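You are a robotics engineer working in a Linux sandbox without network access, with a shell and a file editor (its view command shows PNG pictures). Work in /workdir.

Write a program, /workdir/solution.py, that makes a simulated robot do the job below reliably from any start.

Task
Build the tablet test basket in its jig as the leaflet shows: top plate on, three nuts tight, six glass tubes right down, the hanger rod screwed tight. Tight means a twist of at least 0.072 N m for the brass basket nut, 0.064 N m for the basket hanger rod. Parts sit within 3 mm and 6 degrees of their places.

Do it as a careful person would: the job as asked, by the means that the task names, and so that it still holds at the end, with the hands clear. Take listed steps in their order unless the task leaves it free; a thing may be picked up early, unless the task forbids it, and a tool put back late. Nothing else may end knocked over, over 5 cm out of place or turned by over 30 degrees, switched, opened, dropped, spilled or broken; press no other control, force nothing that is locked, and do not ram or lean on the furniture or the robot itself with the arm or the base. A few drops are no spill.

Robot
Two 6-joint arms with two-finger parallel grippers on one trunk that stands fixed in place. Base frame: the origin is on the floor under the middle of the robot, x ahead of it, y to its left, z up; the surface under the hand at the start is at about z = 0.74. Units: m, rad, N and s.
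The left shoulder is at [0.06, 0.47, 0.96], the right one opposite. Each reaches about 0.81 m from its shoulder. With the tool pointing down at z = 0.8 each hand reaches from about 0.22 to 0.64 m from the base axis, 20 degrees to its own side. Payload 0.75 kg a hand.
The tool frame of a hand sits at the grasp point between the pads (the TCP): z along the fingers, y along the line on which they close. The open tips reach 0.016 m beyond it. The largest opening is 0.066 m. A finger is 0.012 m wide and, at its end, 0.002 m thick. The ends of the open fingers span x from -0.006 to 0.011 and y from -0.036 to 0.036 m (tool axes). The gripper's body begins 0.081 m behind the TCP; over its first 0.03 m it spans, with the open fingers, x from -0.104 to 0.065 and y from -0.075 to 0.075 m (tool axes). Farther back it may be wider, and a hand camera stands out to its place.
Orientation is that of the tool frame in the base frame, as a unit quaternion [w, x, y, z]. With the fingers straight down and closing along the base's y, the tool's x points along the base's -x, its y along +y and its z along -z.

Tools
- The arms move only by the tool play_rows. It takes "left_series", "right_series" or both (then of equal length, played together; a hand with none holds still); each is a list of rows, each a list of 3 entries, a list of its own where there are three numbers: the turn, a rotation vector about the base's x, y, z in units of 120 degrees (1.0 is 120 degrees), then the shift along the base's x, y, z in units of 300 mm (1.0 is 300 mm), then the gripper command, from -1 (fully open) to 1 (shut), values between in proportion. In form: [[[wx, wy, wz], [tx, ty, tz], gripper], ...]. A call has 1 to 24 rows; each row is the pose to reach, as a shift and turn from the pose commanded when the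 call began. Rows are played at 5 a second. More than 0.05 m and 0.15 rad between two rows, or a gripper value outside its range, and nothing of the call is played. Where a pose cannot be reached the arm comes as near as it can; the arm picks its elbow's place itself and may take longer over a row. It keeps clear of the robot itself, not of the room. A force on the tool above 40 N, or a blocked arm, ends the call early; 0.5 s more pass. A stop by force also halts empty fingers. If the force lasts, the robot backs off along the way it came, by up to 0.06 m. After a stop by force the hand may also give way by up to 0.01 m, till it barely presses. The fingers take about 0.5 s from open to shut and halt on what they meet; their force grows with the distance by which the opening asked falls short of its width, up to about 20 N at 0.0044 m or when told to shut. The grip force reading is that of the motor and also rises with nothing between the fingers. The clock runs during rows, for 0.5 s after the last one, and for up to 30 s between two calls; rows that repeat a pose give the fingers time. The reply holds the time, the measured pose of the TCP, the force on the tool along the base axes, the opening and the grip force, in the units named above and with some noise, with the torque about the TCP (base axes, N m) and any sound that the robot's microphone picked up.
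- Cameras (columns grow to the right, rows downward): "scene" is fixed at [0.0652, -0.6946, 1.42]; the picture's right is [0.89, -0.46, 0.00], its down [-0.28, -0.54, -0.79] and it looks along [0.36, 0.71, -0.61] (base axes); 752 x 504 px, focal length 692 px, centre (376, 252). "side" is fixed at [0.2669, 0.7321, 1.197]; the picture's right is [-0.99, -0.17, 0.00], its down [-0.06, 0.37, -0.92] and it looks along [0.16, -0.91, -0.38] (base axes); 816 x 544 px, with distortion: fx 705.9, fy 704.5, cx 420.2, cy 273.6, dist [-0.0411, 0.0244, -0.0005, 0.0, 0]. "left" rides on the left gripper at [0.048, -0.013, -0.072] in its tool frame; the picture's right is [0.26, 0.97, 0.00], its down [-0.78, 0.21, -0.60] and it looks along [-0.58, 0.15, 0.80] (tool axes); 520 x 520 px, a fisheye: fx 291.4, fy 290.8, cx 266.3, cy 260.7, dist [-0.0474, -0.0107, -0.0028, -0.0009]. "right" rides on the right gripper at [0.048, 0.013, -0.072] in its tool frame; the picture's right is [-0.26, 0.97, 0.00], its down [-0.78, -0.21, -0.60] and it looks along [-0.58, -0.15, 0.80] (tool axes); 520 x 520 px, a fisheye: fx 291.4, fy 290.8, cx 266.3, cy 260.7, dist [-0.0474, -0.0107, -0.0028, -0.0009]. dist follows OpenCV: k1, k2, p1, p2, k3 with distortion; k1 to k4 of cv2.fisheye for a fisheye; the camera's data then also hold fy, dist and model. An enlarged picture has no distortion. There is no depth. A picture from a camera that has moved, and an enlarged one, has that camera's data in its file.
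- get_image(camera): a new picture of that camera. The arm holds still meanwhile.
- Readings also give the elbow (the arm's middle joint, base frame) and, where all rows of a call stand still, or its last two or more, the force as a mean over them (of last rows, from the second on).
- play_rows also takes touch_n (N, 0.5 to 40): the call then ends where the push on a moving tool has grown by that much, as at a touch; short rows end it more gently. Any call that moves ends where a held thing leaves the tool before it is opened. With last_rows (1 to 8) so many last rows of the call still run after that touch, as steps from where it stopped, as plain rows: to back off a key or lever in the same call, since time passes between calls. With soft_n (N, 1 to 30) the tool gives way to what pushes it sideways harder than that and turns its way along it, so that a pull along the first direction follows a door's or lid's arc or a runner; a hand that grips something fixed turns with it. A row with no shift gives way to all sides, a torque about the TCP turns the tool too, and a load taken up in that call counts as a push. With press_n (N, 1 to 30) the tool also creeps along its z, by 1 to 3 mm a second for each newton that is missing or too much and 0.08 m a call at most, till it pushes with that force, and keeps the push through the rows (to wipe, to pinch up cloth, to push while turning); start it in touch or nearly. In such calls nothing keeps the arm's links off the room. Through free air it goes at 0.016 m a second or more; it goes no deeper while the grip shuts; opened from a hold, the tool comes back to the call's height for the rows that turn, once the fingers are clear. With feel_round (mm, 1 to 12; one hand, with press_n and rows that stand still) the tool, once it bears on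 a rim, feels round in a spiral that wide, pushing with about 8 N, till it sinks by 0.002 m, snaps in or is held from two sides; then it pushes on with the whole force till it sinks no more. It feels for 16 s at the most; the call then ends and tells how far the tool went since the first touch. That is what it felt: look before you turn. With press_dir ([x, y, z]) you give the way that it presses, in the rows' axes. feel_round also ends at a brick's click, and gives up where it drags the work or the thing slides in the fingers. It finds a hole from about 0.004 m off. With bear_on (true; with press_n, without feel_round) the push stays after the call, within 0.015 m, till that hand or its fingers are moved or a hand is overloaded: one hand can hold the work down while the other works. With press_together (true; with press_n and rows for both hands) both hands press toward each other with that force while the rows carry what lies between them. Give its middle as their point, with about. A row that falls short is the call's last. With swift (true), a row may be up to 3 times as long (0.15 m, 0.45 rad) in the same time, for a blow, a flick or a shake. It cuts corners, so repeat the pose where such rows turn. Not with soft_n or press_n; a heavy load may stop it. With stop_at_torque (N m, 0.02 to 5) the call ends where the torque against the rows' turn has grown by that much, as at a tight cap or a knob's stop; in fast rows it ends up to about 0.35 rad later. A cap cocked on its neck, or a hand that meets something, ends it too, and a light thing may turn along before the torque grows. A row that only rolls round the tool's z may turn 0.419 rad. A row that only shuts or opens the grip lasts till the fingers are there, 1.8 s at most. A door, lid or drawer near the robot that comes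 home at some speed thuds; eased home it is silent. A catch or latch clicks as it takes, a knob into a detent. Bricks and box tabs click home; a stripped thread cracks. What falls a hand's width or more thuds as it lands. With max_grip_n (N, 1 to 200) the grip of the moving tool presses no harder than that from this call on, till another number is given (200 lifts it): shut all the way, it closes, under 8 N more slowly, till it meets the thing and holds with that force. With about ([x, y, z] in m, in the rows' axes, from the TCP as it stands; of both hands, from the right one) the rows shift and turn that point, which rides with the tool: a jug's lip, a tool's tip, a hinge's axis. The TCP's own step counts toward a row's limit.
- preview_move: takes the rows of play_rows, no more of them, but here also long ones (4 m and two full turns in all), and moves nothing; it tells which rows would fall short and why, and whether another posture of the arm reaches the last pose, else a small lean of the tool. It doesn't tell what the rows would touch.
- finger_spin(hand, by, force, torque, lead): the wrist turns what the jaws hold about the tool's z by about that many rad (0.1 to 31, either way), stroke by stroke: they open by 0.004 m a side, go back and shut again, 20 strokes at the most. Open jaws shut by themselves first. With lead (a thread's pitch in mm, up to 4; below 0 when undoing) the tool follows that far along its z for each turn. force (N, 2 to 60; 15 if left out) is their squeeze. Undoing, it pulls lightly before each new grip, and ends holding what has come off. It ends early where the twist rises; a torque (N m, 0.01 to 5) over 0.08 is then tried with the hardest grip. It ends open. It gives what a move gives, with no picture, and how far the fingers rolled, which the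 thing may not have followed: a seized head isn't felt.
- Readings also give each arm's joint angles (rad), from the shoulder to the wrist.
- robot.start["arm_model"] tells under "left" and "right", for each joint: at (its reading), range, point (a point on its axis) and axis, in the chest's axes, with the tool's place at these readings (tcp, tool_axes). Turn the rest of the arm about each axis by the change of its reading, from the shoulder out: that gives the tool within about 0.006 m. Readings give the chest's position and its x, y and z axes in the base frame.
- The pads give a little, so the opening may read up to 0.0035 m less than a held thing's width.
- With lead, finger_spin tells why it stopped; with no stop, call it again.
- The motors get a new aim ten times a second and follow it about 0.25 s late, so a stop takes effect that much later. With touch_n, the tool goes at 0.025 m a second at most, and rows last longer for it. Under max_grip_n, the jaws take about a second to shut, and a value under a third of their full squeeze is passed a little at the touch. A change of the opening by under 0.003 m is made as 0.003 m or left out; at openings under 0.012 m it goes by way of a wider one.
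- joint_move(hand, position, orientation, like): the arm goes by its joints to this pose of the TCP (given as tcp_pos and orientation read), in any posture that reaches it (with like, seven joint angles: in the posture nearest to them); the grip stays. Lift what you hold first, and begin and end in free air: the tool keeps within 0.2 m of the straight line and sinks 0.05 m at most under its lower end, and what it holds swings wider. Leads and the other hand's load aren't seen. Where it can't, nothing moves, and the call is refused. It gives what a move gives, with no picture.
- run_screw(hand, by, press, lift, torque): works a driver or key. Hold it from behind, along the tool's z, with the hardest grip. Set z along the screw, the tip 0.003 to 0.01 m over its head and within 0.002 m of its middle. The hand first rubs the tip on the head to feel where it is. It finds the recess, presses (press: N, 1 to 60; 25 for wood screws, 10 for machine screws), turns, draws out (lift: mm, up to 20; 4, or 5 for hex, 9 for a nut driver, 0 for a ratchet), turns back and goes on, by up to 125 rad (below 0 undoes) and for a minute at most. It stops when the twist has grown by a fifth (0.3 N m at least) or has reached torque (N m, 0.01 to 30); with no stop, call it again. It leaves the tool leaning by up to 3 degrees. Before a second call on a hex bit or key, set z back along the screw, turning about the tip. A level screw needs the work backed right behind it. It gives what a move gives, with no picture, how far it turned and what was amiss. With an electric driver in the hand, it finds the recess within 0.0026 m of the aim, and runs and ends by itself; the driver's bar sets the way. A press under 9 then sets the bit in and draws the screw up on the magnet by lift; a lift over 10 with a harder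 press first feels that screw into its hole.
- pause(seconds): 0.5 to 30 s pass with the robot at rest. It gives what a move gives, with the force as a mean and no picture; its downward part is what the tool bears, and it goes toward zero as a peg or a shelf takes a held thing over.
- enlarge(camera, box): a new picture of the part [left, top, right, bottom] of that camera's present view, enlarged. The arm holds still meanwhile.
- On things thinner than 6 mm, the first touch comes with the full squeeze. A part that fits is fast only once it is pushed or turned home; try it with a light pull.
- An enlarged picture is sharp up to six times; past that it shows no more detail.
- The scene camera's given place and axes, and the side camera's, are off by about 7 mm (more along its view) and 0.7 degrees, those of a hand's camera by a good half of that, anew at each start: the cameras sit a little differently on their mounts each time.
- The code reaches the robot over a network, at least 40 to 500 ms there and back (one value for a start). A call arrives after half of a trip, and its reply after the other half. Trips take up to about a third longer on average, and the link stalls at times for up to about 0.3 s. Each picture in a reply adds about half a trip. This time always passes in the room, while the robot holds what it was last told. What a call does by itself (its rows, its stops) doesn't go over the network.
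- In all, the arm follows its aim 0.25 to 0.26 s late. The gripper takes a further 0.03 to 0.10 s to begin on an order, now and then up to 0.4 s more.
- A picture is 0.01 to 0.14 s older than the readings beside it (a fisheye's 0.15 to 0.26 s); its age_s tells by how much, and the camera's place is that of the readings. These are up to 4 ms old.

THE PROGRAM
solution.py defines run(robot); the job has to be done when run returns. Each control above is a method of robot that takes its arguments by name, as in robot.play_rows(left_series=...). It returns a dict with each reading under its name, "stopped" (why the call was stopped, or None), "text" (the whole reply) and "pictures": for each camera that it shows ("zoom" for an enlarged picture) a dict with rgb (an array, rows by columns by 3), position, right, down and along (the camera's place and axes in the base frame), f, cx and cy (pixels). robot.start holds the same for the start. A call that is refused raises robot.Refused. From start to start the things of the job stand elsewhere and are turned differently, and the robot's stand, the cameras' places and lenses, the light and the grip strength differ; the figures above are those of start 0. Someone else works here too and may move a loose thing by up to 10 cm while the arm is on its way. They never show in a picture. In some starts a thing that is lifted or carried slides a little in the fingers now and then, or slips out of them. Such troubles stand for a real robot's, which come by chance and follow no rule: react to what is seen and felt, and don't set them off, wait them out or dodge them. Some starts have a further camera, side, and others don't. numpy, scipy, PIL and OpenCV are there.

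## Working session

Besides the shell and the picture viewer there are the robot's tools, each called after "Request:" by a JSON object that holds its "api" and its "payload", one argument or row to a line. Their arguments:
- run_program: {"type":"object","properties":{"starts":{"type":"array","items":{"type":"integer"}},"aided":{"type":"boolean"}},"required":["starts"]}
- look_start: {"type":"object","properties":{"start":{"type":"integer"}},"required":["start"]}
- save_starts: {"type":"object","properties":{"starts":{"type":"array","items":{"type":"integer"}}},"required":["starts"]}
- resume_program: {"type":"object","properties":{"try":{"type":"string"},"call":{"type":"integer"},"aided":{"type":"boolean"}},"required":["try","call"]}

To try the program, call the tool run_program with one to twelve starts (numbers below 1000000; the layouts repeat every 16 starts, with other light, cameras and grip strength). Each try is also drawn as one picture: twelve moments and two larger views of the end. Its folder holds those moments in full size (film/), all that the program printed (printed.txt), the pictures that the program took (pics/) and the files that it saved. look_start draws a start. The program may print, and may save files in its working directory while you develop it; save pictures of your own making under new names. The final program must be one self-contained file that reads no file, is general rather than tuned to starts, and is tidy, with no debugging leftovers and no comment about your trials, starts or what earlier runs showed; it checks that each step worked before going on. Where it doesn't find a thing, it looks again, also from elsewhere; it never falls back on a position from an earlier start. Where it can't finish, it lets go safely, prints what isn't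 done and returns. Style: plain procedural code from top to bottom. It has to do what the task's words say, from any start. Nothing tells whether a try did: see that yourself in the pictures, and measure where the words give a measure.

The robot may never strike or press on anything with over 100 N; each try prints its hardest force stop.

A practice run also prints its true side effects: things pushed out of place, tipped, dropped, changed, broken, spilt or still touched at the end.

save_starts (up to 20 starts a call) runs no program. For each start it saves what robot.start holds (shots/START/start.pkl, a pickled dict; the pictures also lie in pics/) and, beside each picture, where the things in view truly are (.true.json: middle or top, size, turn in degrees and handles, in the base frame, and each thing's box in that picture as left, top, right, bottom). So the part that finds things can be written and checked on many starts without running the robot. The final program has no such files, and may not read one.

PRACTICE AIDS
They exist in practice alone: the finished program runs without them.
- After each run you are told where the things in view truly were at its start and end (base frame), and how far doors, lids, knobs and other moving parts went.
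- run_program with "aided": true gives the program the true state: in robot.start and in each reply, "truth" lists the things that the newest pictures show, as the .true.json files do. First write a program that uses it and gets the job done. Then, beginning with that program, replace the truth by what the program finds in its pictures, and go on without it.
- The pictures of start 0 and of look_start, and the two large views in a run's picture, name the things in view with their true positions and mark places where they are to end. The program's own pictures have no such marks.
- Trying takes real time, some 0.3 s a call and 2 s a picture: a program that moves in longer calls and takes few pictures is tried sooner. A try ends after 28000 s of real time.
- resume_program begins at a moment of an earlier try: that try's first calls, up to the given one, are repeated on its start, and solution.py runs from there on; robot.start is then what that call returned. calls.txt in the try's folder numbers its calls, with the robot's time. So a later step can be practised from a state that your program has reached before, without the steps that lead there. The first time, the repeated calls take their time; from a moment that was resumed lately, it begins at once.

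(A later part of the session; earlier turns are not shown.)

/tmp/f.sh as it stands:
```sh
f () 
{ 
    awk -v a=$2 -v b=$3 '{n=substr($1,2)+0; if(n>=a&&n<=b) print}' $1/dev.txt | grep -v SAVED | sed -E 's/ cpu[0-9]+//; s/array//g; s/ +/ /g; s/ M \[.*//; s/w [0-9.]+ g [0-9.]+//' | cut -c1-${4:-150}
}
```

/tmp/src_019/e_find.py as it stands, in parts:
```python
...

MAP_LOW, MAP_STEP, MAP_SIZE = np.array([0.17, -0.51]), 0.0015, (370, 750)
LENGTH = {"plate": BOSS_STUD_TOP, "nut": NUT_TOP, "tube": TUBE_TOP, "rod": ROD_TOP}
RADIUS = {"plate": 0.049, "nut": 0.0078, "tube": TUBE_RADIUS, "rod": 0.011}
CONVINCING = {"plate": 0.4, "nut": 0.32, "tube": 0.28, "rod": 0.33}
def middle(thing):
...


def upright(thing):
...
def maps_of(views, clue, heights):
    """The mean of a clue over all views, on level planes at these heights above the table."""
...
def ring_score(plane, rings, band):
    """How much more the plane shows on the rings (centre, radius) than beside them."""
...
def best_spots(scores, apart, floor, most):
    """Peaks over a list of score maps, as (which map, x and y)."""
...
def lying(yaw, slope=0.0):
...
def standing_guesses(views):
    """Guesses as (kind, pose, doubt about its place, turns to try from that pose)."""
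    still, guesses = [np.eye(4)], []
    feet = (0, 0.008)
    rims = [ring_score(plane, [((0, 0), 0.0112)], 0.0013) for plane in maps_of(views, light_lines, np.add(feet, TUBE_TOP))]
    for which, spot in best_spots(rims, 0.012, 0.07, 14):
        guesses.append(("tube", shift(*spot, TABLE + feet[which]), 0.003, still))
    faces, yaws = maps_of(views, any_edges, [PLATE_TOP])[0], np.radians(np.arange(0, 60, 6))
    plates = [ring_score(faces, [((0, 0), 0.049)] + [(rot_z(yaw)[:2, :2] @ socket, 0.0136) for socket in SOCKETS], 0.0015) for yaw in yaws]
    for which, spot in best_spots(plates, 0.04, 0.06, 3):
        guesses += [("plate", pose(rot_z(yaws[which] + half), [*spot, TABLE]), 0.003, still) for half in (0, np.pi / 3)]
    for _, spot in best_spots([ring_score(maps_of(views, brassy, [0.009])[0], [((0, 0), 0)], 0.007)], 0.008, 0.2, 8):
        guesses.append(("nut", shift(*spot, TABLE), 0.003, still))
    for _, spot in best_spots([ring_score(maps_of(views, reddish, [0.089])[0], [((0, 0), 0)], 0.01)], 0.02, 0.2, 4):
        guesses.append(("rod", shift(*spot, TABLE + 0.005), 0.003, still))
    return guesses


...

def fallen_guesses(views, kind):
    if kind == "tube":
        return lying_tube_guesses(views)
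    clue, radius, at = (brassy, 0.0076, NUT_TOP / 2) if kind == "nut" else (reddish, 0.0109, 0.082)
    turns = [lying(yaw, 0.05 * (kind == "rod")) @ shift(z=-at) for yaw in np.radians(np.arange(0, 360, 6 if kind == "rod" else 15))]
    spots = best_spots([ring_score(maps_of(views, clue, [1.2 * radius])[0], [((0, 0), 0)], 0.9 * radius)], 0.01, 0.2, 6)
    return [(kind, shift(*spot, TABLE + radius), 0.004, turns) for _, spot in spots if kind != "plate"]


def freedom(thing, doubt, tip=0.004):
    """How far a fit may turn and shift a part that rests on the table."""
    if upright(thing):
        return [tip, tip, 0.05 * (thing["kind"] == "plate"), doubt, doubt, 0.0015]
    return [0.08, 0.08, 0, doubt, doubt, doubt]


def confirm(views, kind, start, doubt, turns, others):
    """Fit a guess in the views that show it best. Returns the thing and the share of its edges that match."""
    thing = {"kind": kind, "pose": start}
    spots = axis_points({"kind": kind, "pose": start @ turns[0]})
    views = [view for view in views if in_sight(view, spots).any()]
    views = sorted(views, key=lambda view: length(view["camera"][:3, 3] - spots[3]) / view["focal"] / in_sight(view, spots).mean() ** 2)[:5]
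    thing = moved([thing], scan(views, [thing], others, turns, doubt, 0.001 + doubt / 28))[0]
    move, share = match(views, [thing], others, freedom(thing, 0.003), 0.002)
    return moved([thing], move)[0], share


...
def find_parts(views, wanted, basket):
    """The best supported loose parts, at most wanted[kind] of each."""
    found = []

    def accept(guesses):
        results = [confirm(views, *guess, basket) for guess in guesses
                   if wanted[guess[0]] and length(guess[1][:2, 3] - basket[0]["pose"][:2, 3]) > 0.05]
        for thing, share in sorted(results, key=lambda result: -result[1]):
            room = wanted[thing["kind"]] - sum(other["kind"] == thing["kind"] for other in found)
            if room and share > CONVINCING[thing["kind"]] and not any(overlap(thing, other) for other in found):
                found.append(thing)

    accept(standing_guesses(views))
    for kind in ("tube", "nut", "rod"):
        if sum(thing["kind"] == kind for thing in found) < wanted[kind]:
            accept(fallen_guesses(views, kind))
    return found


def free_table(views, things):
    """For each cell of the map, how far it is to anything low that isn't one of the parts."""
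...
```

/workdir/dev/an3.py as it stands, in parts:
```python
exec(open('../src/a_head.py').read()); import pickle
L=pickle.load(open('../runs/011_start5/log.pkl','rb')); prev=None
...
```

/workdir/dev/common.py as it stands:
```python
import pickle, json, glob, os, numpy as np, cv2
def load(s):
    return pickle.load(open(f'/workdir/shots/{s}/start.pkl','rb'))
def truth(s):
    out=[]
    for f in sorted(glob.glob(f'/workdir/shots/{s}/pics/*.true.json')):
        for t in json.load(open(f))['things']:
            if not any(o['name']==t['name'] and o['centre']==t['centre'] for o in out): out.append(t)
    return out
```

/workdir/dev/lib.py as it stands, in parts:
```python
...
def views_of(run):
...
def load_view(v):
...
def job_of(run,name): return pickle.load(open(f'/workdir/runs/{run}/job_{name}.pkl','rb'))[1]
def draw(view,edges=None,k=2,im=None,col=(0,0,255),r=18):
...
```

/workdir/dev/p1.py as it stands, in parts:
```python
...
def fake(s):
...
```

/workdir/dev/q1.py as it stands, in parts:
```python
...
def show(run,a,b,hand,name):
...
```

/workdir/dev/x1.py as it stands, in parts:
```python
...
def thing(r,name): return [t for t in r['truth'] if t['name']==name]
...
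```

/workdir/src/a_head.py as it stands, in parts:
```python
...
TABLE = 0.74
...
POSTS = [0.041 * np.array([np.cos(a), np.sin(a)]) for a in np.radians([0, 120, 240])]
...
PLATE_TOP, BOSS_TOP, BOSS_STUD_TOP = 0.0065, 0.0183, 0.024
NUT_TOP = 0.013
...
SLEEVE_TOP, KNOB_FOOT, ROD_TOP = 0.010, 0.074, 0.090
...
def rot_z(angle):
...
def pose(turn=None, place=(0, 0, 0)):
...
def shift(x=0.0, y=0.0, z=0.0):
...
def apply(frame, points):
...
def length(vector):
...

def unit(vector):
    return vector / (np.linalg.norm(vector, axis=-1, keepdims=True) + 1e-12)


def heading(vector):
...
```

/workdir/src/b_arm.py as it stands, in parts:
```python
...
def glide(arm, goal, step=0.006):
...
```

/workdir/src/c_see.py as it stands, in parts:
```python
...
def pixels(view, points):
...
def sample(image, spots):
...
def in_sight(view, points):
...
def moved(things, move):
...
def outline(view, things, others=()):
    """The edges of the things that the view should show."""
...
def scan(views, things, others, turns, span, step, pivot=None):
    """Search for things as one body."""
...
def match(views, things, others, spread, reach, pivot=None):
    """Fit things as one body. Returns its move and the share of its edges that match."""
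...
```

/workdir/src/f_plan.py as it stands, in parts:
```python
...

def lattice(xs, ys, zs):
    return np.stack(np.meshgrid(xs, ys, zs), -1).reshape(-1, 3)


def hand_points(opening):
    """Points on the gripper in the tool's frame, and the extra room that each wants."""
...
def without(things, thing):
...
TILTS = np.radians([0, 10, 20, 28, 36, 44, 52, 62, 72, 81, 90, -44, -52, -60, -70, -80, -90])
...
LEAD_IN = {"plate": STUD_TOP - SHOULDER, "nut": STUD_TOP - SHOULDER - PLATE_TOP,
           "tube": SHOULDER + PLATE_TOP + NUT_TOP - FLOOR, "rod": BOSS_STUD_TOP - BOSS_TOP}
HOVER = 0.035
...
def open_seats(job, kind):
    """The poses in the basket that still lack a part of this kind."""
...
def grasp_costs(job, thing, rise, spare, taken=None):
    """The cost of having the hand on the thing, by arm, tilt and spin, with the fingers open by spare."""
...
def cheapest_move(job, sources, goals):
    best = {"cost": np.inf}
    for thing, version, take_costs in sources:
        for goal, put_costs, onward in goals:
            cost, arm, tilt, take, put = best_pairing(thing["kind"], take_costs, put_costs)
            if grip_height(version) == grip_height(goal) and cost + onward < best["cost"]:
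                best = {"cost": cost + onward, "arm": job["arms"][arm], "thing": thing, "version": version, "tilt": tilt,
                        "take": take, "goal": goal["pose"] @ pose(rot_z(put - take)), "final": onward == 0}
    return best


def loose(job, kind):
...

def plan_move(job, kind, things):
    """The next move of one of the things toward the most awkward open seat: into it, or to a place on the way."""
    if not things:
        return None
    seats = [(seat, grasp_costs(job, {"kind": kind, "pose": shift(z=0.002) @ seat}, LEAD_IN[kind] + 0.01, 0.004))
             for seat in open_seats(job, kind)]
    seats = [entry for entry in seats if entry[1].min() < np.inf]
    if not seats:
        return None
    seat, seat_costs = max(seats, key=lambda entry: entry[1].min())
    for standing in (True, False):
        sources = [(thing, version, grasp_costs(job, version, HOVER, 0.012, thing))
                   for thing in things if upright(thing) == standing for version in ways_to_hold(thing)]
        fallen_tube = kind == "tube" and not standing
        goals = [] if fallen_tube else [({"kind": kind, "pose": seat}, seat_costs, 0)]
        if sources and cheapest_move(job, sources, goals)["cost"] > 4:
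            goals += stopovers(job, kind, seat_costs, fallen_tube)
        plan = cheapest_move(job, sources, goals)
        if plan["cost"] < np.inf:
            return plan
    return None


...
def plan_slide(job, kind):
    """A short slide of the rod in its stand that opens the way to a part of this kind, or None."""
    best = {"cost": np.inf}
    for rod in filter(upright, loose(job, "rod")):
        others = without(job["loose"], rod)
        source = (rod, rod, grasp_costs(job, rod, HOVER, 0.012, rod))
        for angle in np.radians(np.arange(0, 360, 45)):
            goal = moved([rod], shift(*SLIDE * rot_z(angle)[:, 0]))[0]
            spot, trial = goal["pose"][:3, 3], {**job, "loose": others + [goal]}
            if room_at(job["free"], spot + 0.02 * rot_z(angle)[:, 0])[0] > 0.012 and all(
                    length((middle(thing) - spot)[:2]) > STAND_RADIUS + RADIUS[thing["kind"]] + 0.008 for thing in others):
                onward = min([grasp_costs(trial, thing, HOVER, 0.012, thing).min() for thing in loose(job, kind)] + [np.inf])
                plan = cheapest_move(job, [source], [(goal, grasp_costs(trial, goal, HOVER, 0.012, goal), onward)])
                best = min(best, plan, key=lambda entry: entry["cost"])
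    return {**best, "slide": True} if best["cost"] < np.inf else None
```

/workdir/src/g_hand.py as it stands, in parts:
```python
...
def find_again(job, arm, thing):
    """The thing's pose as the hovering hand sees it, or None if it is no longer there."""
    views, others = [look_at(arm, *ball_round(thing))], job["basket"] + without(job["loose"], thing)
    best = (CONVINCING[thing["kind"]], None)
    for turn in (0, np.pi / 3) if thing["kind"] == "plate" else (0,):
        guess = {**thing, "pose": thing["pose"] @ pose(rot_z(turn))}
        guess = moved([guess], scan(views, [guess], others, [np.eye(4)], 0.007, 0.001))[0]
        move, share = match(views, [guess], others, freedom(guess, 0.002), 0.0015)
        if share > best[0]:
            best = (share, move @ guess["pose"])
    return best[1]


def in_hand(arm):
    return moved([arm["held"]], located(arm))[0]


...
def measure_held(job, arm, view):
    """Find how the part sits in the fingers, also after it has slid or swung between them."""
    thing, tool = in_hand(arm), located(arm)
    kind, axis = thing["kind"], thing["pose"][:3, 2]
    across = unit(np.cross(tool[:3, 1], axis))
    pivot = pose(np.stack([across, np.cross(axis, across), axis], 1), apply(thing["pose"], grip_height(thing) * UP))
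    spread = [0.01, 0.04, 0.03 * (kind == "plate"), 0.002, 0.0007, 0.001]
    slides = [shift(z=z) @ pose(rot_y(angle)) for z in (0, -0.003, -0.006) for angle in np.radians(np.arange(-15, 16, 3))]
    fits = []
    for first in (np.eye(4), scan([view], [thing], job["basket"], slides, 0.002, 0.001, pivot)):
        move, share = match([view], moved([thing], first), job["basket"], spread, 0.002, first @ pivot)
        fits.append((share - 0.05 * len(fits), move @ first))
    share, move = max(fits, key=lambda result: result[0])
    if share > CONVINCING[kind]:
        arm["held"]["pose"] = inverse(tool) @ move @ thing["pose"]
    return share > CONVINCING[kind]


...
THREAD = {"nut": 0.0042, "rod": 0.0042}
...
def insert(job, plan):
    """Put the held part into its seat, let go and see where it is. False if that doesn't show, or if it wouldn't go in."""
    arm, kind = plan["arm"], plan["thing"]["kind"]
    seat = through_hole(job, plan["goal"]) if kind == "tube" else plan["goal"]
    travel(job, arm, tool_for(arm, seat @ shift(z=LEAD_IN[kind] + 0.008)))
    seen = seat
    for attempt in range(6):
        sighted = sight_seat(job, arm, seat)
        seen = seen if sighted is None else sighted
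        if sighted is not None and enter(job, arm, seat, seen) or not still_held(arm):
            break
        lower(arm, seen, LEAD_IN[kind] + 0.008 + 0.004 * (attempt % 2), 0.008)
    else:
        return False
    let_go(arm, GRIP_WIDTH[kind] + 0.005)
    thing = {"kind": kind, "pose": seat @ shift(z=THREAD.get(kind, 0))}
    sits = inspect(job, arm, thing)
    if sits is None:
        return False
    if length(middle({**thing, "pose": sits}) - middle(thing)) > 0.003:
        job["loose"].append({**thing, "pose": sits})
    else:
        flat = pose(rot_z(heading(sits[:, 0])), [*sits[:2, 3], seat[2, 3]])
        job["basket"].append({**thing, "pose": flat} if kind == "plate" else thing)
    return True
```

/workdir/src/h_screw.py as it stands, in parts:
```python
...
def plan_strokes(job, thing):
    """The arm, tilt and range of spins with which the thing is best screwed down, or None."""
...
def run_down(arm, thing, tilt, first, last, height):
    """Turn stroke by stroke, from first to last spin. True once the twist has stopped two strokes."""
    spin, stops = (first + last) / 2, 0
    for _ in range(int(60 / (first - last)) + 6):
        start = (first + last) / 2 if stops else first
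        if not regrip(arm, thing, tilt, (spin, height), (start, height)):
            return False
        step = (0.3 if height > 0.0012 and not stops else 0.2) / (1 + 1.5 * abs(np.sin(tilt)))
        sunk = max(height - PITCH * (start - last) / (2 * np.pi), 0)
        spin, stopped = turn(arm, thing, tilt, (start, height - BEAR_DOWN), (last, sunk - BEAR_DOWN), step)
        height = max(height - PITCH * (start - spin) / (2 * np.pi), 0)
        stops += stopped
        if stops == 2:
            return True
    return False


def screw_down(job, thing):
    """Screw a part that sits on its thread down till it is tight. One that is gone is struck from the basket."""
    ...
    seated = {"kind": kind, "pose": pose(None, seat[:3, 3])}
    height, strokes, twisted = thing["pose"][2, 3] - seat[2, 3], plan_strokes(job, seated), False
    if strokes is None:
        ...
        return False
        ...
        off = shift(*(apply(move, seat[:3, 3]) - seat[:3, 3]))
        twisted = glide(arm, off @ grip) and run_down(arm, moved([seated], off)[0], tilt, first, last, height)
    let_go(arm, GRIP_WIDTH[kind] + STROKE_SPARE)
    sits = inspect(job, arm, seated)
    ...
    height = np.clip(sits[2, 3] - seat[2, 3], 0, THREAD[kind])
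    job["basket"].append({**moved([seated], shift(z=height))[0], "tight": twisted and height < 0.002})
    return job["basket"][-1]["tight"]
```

View /workdir/dev/a.png

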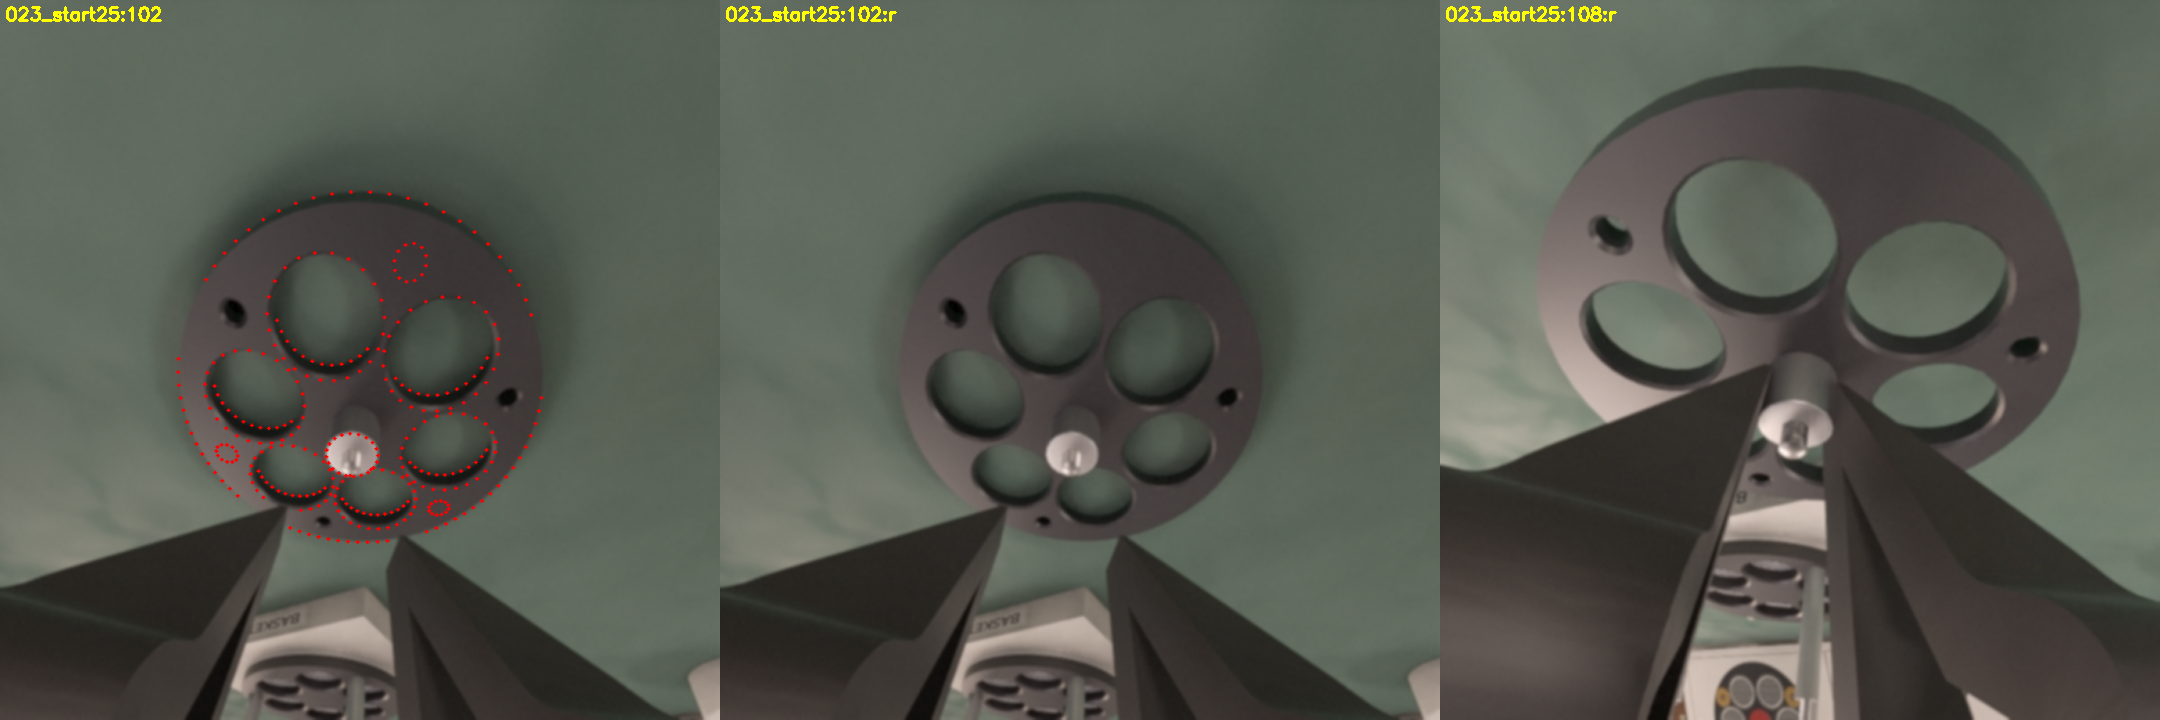

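```bash
cd /workdir/src; python3 - <<'E'
def sub(f,a,b,n=1):
    s=open(f).read(); assert s.count(a)==n,(f,a,s.count(a)); open(f,'w').write(s.replace(a,b))
sub('a_head.py','''def unit(vector):''','''def lattice(xs, ys, zs):
    return np.stack(np.meshgrid(xs, ys, zs), -1).reshape(-1, 3)


def unit(vector):''')
sub('f_plan.py','''def lattice(xs, ys, zs):
    return np.stack(np.meshgrid(xs, ys, zs), -1).reshape(-1, 3)


''','')
sub('e_find.py','''        guesses += [("plate", pose(rot_z(yaws[which] + half), [*spot, TABLE]), 0.003, still) for half in (0, np.pi / 3)]''',
'''        guesses.append(("plate", pose(rot_z(yaws[which]), [*spot, TABLE]), 0.003, still))''')
sub('e_find.py','''def confirm(views''','''def oriented(views, thing):
    """A plate looks alike every sixth of a turn but for its post holes: turn it to where these show."""
    if thing["kind"] != "plate":
        return thing
    patch, choices = lattice(*[np.linspace(-0.003, 0.003, 7)] * 2, [PLATE_TOP]), []
    for frame in (thing["pose"], thing["pose"] @ pose(rot_z(np.pi / 3))):
        patches = [apply(frame @ shift(*post), patch) for post in POSTS]
        roughness = [sample(view["image"], pixels(view, points)[None])[0].std(0).sum()
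                     for view in views for points in patches if in_sight(view, points).all()]
        choices.append((np.median(roughness) if roughness else 0, frame))
    return {**thing, "pose": max(choices, key=lambda choice: choice[0])[1]}


def confirm(views''')
sub('e_find.py','''    return moved([thing], move)[0], share
''','''    return oriented(views, moved([thing], move)[0]), share
''')
s=open('g_hand.py').read()
old=s[s.index('    best = (CONVINCING[thing["kind"]], None)'):s.index('def in_hand')]
sub('g_hand.py',old,'''    thing = moved([thing], scan(views, [thing], others, [np.eye(4)], 0.007, 0.001))[0]
    move, share = match(views, [thing], others, freedom(thing, 0.002), 0.0015)
    return oriented(views, moved([thing], move)[0])["pose"] if share > CONVINCING[thing["kind"]] else None


''')
sub('g_hand.py','''        fits.append((share - 0.05 * len(fits), move @ first))
    share, move = max(fits, key=lambda result: result[0])
''','''        shown = len(outline(view, moved([thing], move @ first), job["basket"]))
        fits.append(((share - 0.2 - 0.05 * len(fits)) * shown, share, move @ first))
    _, share, move = max(fits, key=lambda result: result[0])
''')
sub('g_hand.py','''    if length(middle({**thing, "pose": sits}) - middle(thing)) > 0.003:''','''    if length((middle({**thing, "pose": sits}) - middle(thing)) * [1, 1, 0.4 if kind in THREAD else 1]) > 0.003:''')
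E
cd ../dev; cat > o1.py <<'E'
exec(open('lib.py').read())
src=open('/workdir/src/e_find.py').read(); exec(src[src.index('def oriented'):src.index('def confirm')].replace('return {**thing, "pose": max(choices, key=lambda choice: choice[0])[1]}','return [round(float(c[0]),3) for c in choices]'))
for run in sorted(glob.glob('../runs/02[23]*')):
    run=run.split('/')[-1]; log,views=views_of(run); out=[]
    for l in log:
        if l[1]=='match' and l[3][0][0]['kind']=='plate' and len(l[2])==1 and l[3][0][0]['pose'][2,3]<0.75:
            v=load_view([v for v in views if v['n']==l[2][0]][0]); out.append((l[0],oriented([v],l[3][0][0])))
    print(run,out[::2])
E
python3 o1.py; grep -l -i "left the\|no longer\|slipped" ../runs/*/dev.txt; grep -h -i "left the\|no longer\|slipped" ../runs/*/dev.txt | cut -c1-200
```

```text
022_start0 [(103, [0.344, 0.015])]
022_start1 [(102, [0.427, 0.017])]
022_start10 [(180, [0.327, 0.008])]
022_start14 [(102, [0.357, 0.014])]
022_start2 [(107, [0.328, 0.013])]
022_start4 [(102, [0.355, 0.014])]
022_start9 [(102, [0.441, 0.021])]
023_start16 [(103, [0.373, 0.014])]
023_start17 [(102, [0.412, 0.013])]
023_start18 [(107, [0.359, 0.011])]
023_start24 []
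023_start25 [(102, [0.009, 0.328]), (241, [0.4, 0.024])]
023_start26 [(120, [0.377, 0.009])]
023_start27 [(102, [0.341, 0.014])]
023_start31 []
../runs/019_start13/dev.txt
[370 895s cpu23]   ! play_rows stopped in row 5 (left hand): the held thing left the tool; the commanded pose is now the measured one
```

```bash
cd /workdir/src; cat > /tmp/sub.py <<'E'
def sub(f,a,b,n=1):
    f='/workdir/src/'+f; s=open(f).read(); assert s.count(a)==n,(f,a,s.count(a)); open(f,'w').write(s.replace(a,b))
def cut(f,a,b):
    s=open('/workdir/src/'+f).read(); i=s.index(a); return s[i:s.index(b,i)]
E
python3 - <<'E'
exec(open('/tmp/sub.py').read())
sub('f_plan.py',cut('f_plan.py','def plan_move','    for standing in (True, False)'),'''def costs_at_seat(job, kind, seat, filled):
    """Grasp costs at a seat once these others are filled. A rod is best held aslant, so that its foot shows."""
    basket = job["basket"] + [{"kind": kind, "pose": other} for other in without(filled, seat)]
    costs = grasp_costs({**job, "basket": basket}, {"kind": kind, "pose": shift(z=0.002) @ seat}, LEAD_IN[kind] + 0.01, 0.004)
    return costs + 2.0 * (kind == "rod") * (abs(TILTS[:, None]) < 0.3)


def plan_move(job, kind, things):
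    """The next move of one of the things toward the seat that can least wait: into it, or to a place on the way."""
    seats = open_seats(job, kind)
    if not things or not seats:
        return None
    while len(seats) > 1:
        seats = without(seats, min(seats, key=lambda seat: costs_at_seat(job, kind, seat, seats).min()))
    seat, seat_costs = seats[0], costs_at_seat(job, kind, seats[0], [])
''')
sub('f_plan.py','''    best = {"cost": np.inf}
    for rod in filter(upright, loose(job, "rod")):
''','''    best = {"cost": np.inf}
    blocked = [thing for thing in loose(job, kind) if upright(thing) and grasp_costs(job, thing, HOVER, 0.012, thing).min() > 6]
    for rod in filter(upright, loose(job, "rod") if blocked else []):
''')
sub('f_plan.py','''onward = min([grasp_costs(trial, thing, HOVER, 0.012, thing).min() for thing in loose(job, kind)] + [np.inf])''','''onward = min(grasp_costs(trial, thing, HOVER, 0.012, thing).min() for thing in blocked)''')
sub('h_screw.py','''    """Turn stroke by stroke, from first to last spin. True once the twist has stopped two strokes."""''','''    """Turn stroke by stroke, from first to last spin. Returns the height at which the twist stopped two strokes, or None."""''')
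sub('h_screw.py','''(start, height)):
            return False''','''(start, height)):
            return None''')
sub('h_screw.py','''        if stops == 2:
            return True
    return False''','''        if stops == 2:
            return height
    return None''')
sub('h_screw.py','''    height, strokes, twisted = thing["pose"][2, 3] - seat[2, 3], plan_strokes(job, seated), False''','''    height, strokes, stopped_at = thing["pose"][2, 3] - seat[2, 3], plan_strokes(job, seated), None''')
sub('h_screw.py','''        twisted = glide(arm, off @ grip) and run_down(arm, moved([seated], off)[0], tilt, first, last, height)
''','''        if glide(arm, off @ grip):
            stopped_at = run_down(arm, moved([seated], off)[0], tilt, first, last, height)
''')
sub('h_screw.py','''    job["basket"].append({**moved([seated], shift(z=height))[0], "tight": twisted and height < 0.002})
    return job["basket"][-1]["tight"]''','''    tight = stopped_at is not None and min(height, (height + stopped_at) / 2) < 0.0015
    job["basket"].append({**moved([seated], shift(z=0 if tight else height))[0], "tight": tight})
    return tight''')
E
cd ../dev; grep -h -B1 "screw_down" ../runs/02[0-3]*/dev.txt | grep inspect | awk '{print $4,$5,$6,$7,$8}' | tr -d '[' | awk '{printf "%s ", $4}'; echo; grep -h -B3 "screw_down" ../runs/02[0-3]*/dev.txt | grep "turn (" | sed -E 's/.* h (-?[0-9.]+).*/\1/' | tr '\n' ' '
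cat > p3.py <<'E'
exec(open('p1.py').read().split("if __name__")[0])
rng=np.random.default_rng(int(sys.argv[1]))
for s in map(int,sys.argv[2:]):
  for rep in range(4):
    job=fake(s); job['loose']=[]; t=time.time()
    job['basket'][0]['pose']=shift(*rng.normal(0,0.006,2))@job['basket'][0]['pose']
    for a in job['arms']: a['error']=np.r_[rng.normal(0,0.025,6),rng.normal(0,0.004,3),np.zeros(6)]
    for kind in ('plate','nut'): job['basket']+=[{'kind':kind,'pose':p} for p in open_seats(job,kind)]
    seats=open_seats(job,'tube'); out=[]
    while seats:
        c=[costs_at_seat(job,'tube',x,seats).min() for x in seats]; i=int(np.argmin(c)); out.append('%.0f:%.1f'%(np.degrees(heading(seats[i][:2,3]-job['basket'][0]['pose'][:2,3])),c[i])); seats.pop(i)
    print(s,'%.1fs'%(time.time()-t),out[::-1],flush=True)
E
python3 p3.py 1 0 9 14 12 7 3
```

```text
5.21 3.91 5.47 5.26 5.73 6.02 -0.9 -0.36 -0.49 -0.16 0.25 -0.05 -0.09 -0.41 -0.39 -0.39 0.33 -0.32 -0.64 0.38 0.28 -0.96 -0.01 0.05 -0.21 1. 0.81 0.41 0.1 0.43 1.15 0.99 -0.16 
-1.5 -1.5 -1.5 -1.5 -1.5 -1.5 -1.5 -1.5 -1.5 -1.5 -1.5 -1.5 -1.5 -1.5 -1.5 -1.5 -1.5 -1.5 -1.5 -1.5 -1.5 -1.5 -1.5 -1.5 -1.5 -1.5 -1.5 0 4.0s ['30:3.1', '-30:3.0', '-90:2.1', '-150:2.6', '90:2.5', '150:4.2']
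0 3.9s ['30:3.1', '-30:3.0', '-90:2.1', '-150:2.5', '90:2.4', '150:4.1']
0 3.9s ['30:3.1', '-30:2.7', '-90:2.1', '-150:2.6', '90:2.5', '150:3.9']
0 3.9s ['30:3.1', '-30:3.0', '-90:2.1', '-150:2.6', '90:2.5', '150:4.2']
9 3.9s ['-30:3.2', '30:2.8', '90:2.1', '150:3.0', '-90:2.6', '-150:3.9']
9 3.9s ['-30:3.2', '90:1.9', '150:2.9', '-90:2.6', '-150:3.8', '30:3.8']
9 3.8s ['-30:3.2', '30:3.1', '90:2.2', '150:2.8', '-90:2.6', '-150:4.4']
9 3.9s ['-30:3.2', '30:2.7', '-90:2.6', '-150:2.5', '150:1.8', '90:3.6']
14 3.8s ['-30:2.9', '-90:3.3', '30:2.7', '90:1.7', '150:3.2', '-150:3.3']
14 4.1s ['-30:3.0', '30:2.7', '90:1.7', '150:3.2', '-90:3.1', '-150:3.3']
14 4.0s ['-30:2.5', '-90:3.2', '30:2.7', '90:1.7', '150:3.1', '-150:3.2']
14 4.0s ['-30:2.4', '-90:3.1', '30:2.7', '90:1.7', '150:3.1', '-150:3.2']
12 4.5s ['30:2.4', '-30:2.6', '90:1.7', '150:2.5', '-90:2.1', '-150:3.3']
12 4.0s ['-30:2.5', '30:2.7', '90:1.7', '150:2.5', '-90:2.3', '-150:3.2']
12 3.8s ['30:2.4', '-30:2.6', '90:1.7', '150:2.5', '-90:2.1', '-150:3.3']
12 4.1s ['30:2.3', '-30:2.6', '90:1.7', '150:2.5', '-90:2.2', '-150:3.2']
7 4.2s ['30:2.3', '-30:2.7', '-90:1.7', '-150:3.0', '90:2.7', '150:3.2']
7 4.2s ['30:2.3', '-30:2.7', '-90:1.7', '-150:2.9', '90:2.6', '150:3.2']
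7 4.2s ['30:2.3', '-30:2.7', '-90:1.7', '-150:2.8', '90:2.6', '150:3.2']
7 4.4s ['30:2.3', '-30:2.7', '-90:1.7', '-150:2.6', '90:2.5', '150:3.2']
3 4.4s ['-30:1.9', '30:2.8', '90:1.7', '150:3.1', '-90:2.3', '-150:3.2']
3 4.3s ['-30:2.1', '30:2.8', '90:1.7', '150:3.1', '-90:2.5', '-150:3.2']
3 4.4s ['-30:2.3', '30:2.8', '90:1.7', '150:3.1', '-90:2.6', '-150:3.2']
3 4.1s ['-30:2.3', '30:2.8', '90:1.7', '150:3.1', '-90:2.6', '-150:3.2']
```

```bash
cd /workdir/runs; . /tmp/f.sh; grep -E "PLAN|!|survey|END|move_one" 019_start13/dev.txt | cut -c1-190 | tail -22; cat 019_start13/printed.txt | tail -5; ls 023_start18/film; grep survey 023_start18/dev.txt | tail -6
```

```text
[349 846s cpu20]   ! play_rows stopped in row 2 (right hand): the torque grew by the amount asked; the commanded pose is now the measured one
[352 853s cpu20]   ! play_rows stopped in row 5 (right hand): the torque grew by the amount asked; the commanded pose is now the measured one
[355 859s cpu20]   ! play_rows stopped in row 3 (right hand): the torque grew by the amount asked; the commanded pose is now the measured one
[360 864s cpu23] PLAN tube left final tilt 36 cost 5.5 from [ 332. -104.  779.] to [502. -12. 759.] 0.003
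[370 895s cpu23]   ! play_rows stopped in row 5 (left hand): the held thing left the tool; the commanded pose is now the measured one
[373 900s cpu23] move_one False
[428 972s cpu29] survey True rod(569,140) tube(551,-129) tube(335,-106) tube(613,-303) tube(577,-336) tube(292,-33) tube(566,-264)
[428 972s cpu32] PLAN tube left final tilt 36 cost 5.5 from [ 335. -106.  779.] to [502. -12. 759.] 0.003
[451 1020s cpu33] move_one True
[451 1020s cpu35] PLAN tube right final tilt 28 cost 4.7 from [292. -33. 779.] to [502. -40. 759.] 0.003
[524 1143s cpu37] move_one False
[579 1215s cpu42] survey True tube(551,-129) rod(569,141) tube(566,-264) tube(301,-3) tube(578,-336) tube(613,-303)
[579 1215s cpu45] PLAN tube right final tilt 28 cost 4.7 from [301.  -3. 779.] to [502. -40. 759.] 0.003
[645 1323s cpu46] move_one False
[700 1396s cpu63] survey False tube(551,-129) rod(568,141) tube(612,-302) tube(565,-264) tube(576,-335)
[700 1396s cpu65] PLAN tube right final tilt 28 cost 4.7 from [ 565. -264.  788.] to [502. -40. 759.] 0.003
[774 1541s cpu67] move_one False
[830 1618s cpu84] survey False rod(569,140) tube(552,-129) tube(578,-336) tube(613,-304) tube(297,-4)
[830 1618s cpu87] PLAN tube right final tilt 28 cost 4.7 from [297.  -4. 780.] to [502. -40. 759.] 0.003
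[904 1765s cpu88] move_one False
[960 1843s cpu106] survey False tube(552,-129) rod(569,141) tube(579,-336) tube(613,-303) tube(299,-2)
[961 1863s cpu106] END
Not done.
00_0s.png
01_45s.png
02_96s.png
03_140s.png
04_222s.png
05_349s.png
06_490s.png
07_751s.png
08_886s.png
09_1042s.png
10_1293s.png
11_1465s.png
[597 1094s cpu77] survey False 
[652 1165s cpu84] survey False 
[708 1238s cpu90] survey True rod(367,644,lying)
[764 1312s cpu98] survey False 
[820 1384s cpu104] survey False 
[876 1456s cpu110] survey True rod(368,644,lying)
```

```bash
cd /workdir/dev; python3 - <<'E'
exec(open('lib.py').read())
log,views=views_of('023_start18'); ims=[]
p=np.array([0.556,0.279,0.766])
for v in [v for v in views if 542<v['n']<=597]:
    c=pixels(v,p); s=v['side']
    if (c>0.12*s).all() and (c<0.88*s).all():
        v=load_view(v); im=draw(v,k=2); h=int(2*0.075*v['focal']/length(p-v['camera'][:3,3])); x,y=(2*c).astype(int)
        im=cv2.copyMakeBorder(im,h,h,h,h,0); ims.append(cv2.resize(im[y:y+2*h,x:x+2*h],(400,400)))
ims=ims[:8]
while len(ims)%4: ims.append(0*ims[0])
cv2.imwrite('a.png',np.vstack([np.hstack(ims[i:i+4]) for i in range(0,len(ims),4)]))
E
```

```text
(no output)
```

View /workdir/dev/a.png

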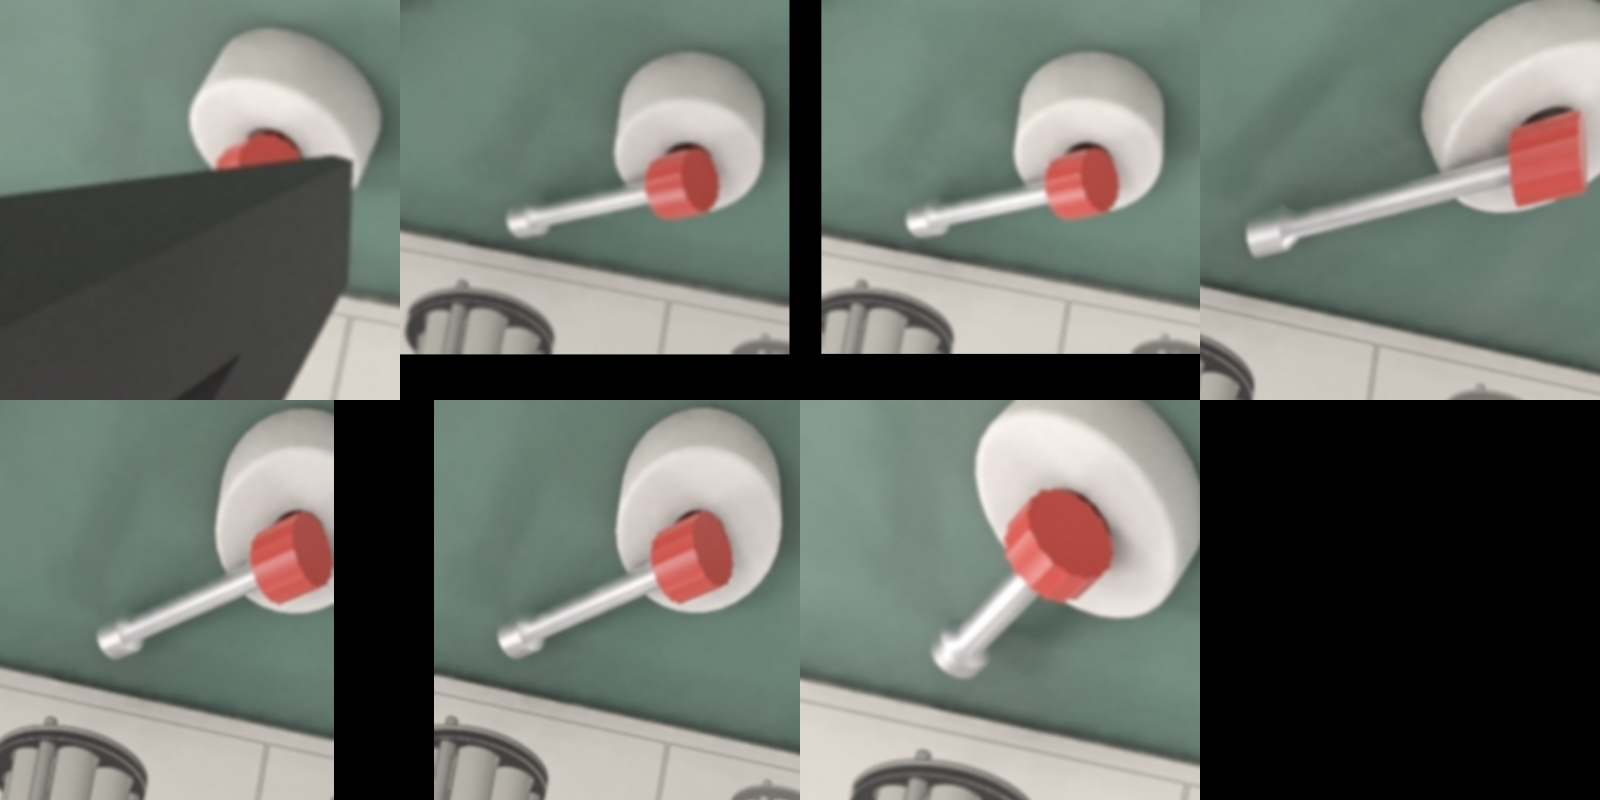

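```bash
cd /workdir/src; python3 - <<'E'
exec(open('/tmp/sub.py').read())
sub('e_find.py',cut('e_find.py','def fallen_guesses','def freedom'),'''def lying_rod_guesses(views):
    """Either end of a fallen rod may rest on the table or on something."""
    knobs, reach = (0.011, 0.024, 0.037), (KNOB_FOOT + ROD_TOP) / 2
    spots = best_spots([ring_score(plane, [((0, 0), 0)], 0.01) for plane in maps_of(views, reddish, knobs)], 0.015, 0.2, 4)
    return [("rod", shift(*spot, TABLE + knobs[which]), 0.004,
             [lying(yaw, np.arcsin((knobs[which] - foot) / reach)) @ shift(z=-reach)
              for yaw in np.radians(np.arange(0, 360, 4)) for foot in (0.007, 0.02, 0.033)]) for which, spot in spots]


def lying_nut_guesses(views):
    spots = best_spots([ring_score(maps_of(views, brassy, [0.009])[0], [((0, 0), 0)], 0.007)], 0.008, 0.2, 6)
    turns = [lying(yaw) @ shift(z=-NUT_TOP / 2) for yaw in np.radians(np.arange(0, 360, 15))]
    return [("nut", shift(*spot, TABLE + RADIUS["nut"]), 0.003, turns) for _, spot in spots]


''')
sub('e_find.py','''    for kind in ("tube", "nut", "rod"):
        if sum(thing["kind"] == kind for thing in found) < wanted[kind]:
            accept(fallen_guesses(views, kind))''','''    for kind, fallen_guesses in (("tube", lying_tube_guesses), ("nut", lying_nut_guesses), ("rod", lying_rod_guesses)):
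        if sum(thing["kind"] == kind for thing in found) < wanted[kind]:
            accept(fallen_guesses(views))''')
sub('e_find.py','MAP_LOW, MAP_STEP, MAP_SIZE = np.array([0.17, -0.51]), 0.0015, (370, 750)','MAP_LOW, MAP_STEP, MAP_SIZE = np.array([0.17, -0.51]), 0.0015, (370, 720)')
E
cd ../dev; cat > f2.py <<'E'
exec(open('lib.py').read())
log,views=views_of('023_start18'); job=job_of('023_start18',501)
_c=confirm
def confirm(*a):
    r=_c(*a); print('  ',a[1],np.round(middle(r[0])*1e3),'tilt %.0f share %.2f'%(np.degrees(np.arccos(r[0]['pose'][2,2])),r[1])); return r
for a,b in ((542,597),(597,652),(652,708)):
    V=[load_view(v) for v in views if a<v['n']<=b]; t=time.time()
    job['loose']=find_parts(V,{'plate':0,'nut':0,'tube':0,'rod':1},job['basket']); job['free']=free_table(V,job['loose'])
    p=plan_move(job,'rod',job['loose']); print(len(V),len(job['loose']),'%.0fs'%(time.time()-t),p and (p['arm']['hand'],p['final'],np.degrees(p['tilt']),p['cost']))
E
python3 f2.py; python3 - <<'E'
import sys; sys.path.insert(0,'/workdir/dev')
import common,numpy as np
P=np.array([t['centre'] for s in range(16) for t in common.truth(s) if any(k in t['name'] for k in('nut','rod','glass','top plate'))]); print(P.min(0),P.max(0))
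E
```

```text
   rod [602.  85. 790.] tilt 0 share 0.15
   rod [691. 223. 790.] tilt 0 share 0.21
   rod [485. 305. 790.] tilt 0 share 0.05
   rod [340. 569. 790.] tilt 0 share 0.04
   rod [557. 279. 767.] tilt 77 share 0.45
   rod [674.  58. 763.] tilt 68 share 0.22
   rod [701.  18. 749.] tilt 87 share 0.23
36 1 14s ('left', True, np.float64(-70.0), np.float64(4.774283533543751))
   rod [694. 220. 789.] tilt 0 share 0.15
   rod [603.  85. 790.] tilt 0 share 0.15
   rod [670. 361. 790.] tilt 0 share 0.11
   rod [486. 309. 790.] tilt 0 share 0.04
   rod [556. 279. 767.] tilt 77 share 0.40
   rod [687.  72. 777.] tilt 86 share 0.21
   rod [720.  61. 749.] tilt 87 share 0.30
   rod [691.   4. 749.] tilt 88 share 0.18
36 1 18s ('left', True, np.float64(-59.99999999999999), np.float64(4.341715009062337))
   rod [341. 564. 790.] tilt 0 share 0.03
   rod [603.  75. 790.] tilt 0 share 0.16
   rod [692. 228. 789.] tilt 0 share 0.13
   rod [696. 257. 791.] tilt 0 share 0.08
   rod [557. 280. 766.] tilt 75 share 0.44
   rod [687.  80. 774.] tilt 88 share 0.18
36 1 13s ('left', True, np.float64(-59.99999999999999), np.float64(4.6132733067376))
[ 0.269 -0.391  0.746] [0.645 0.505 0.79 ]
```

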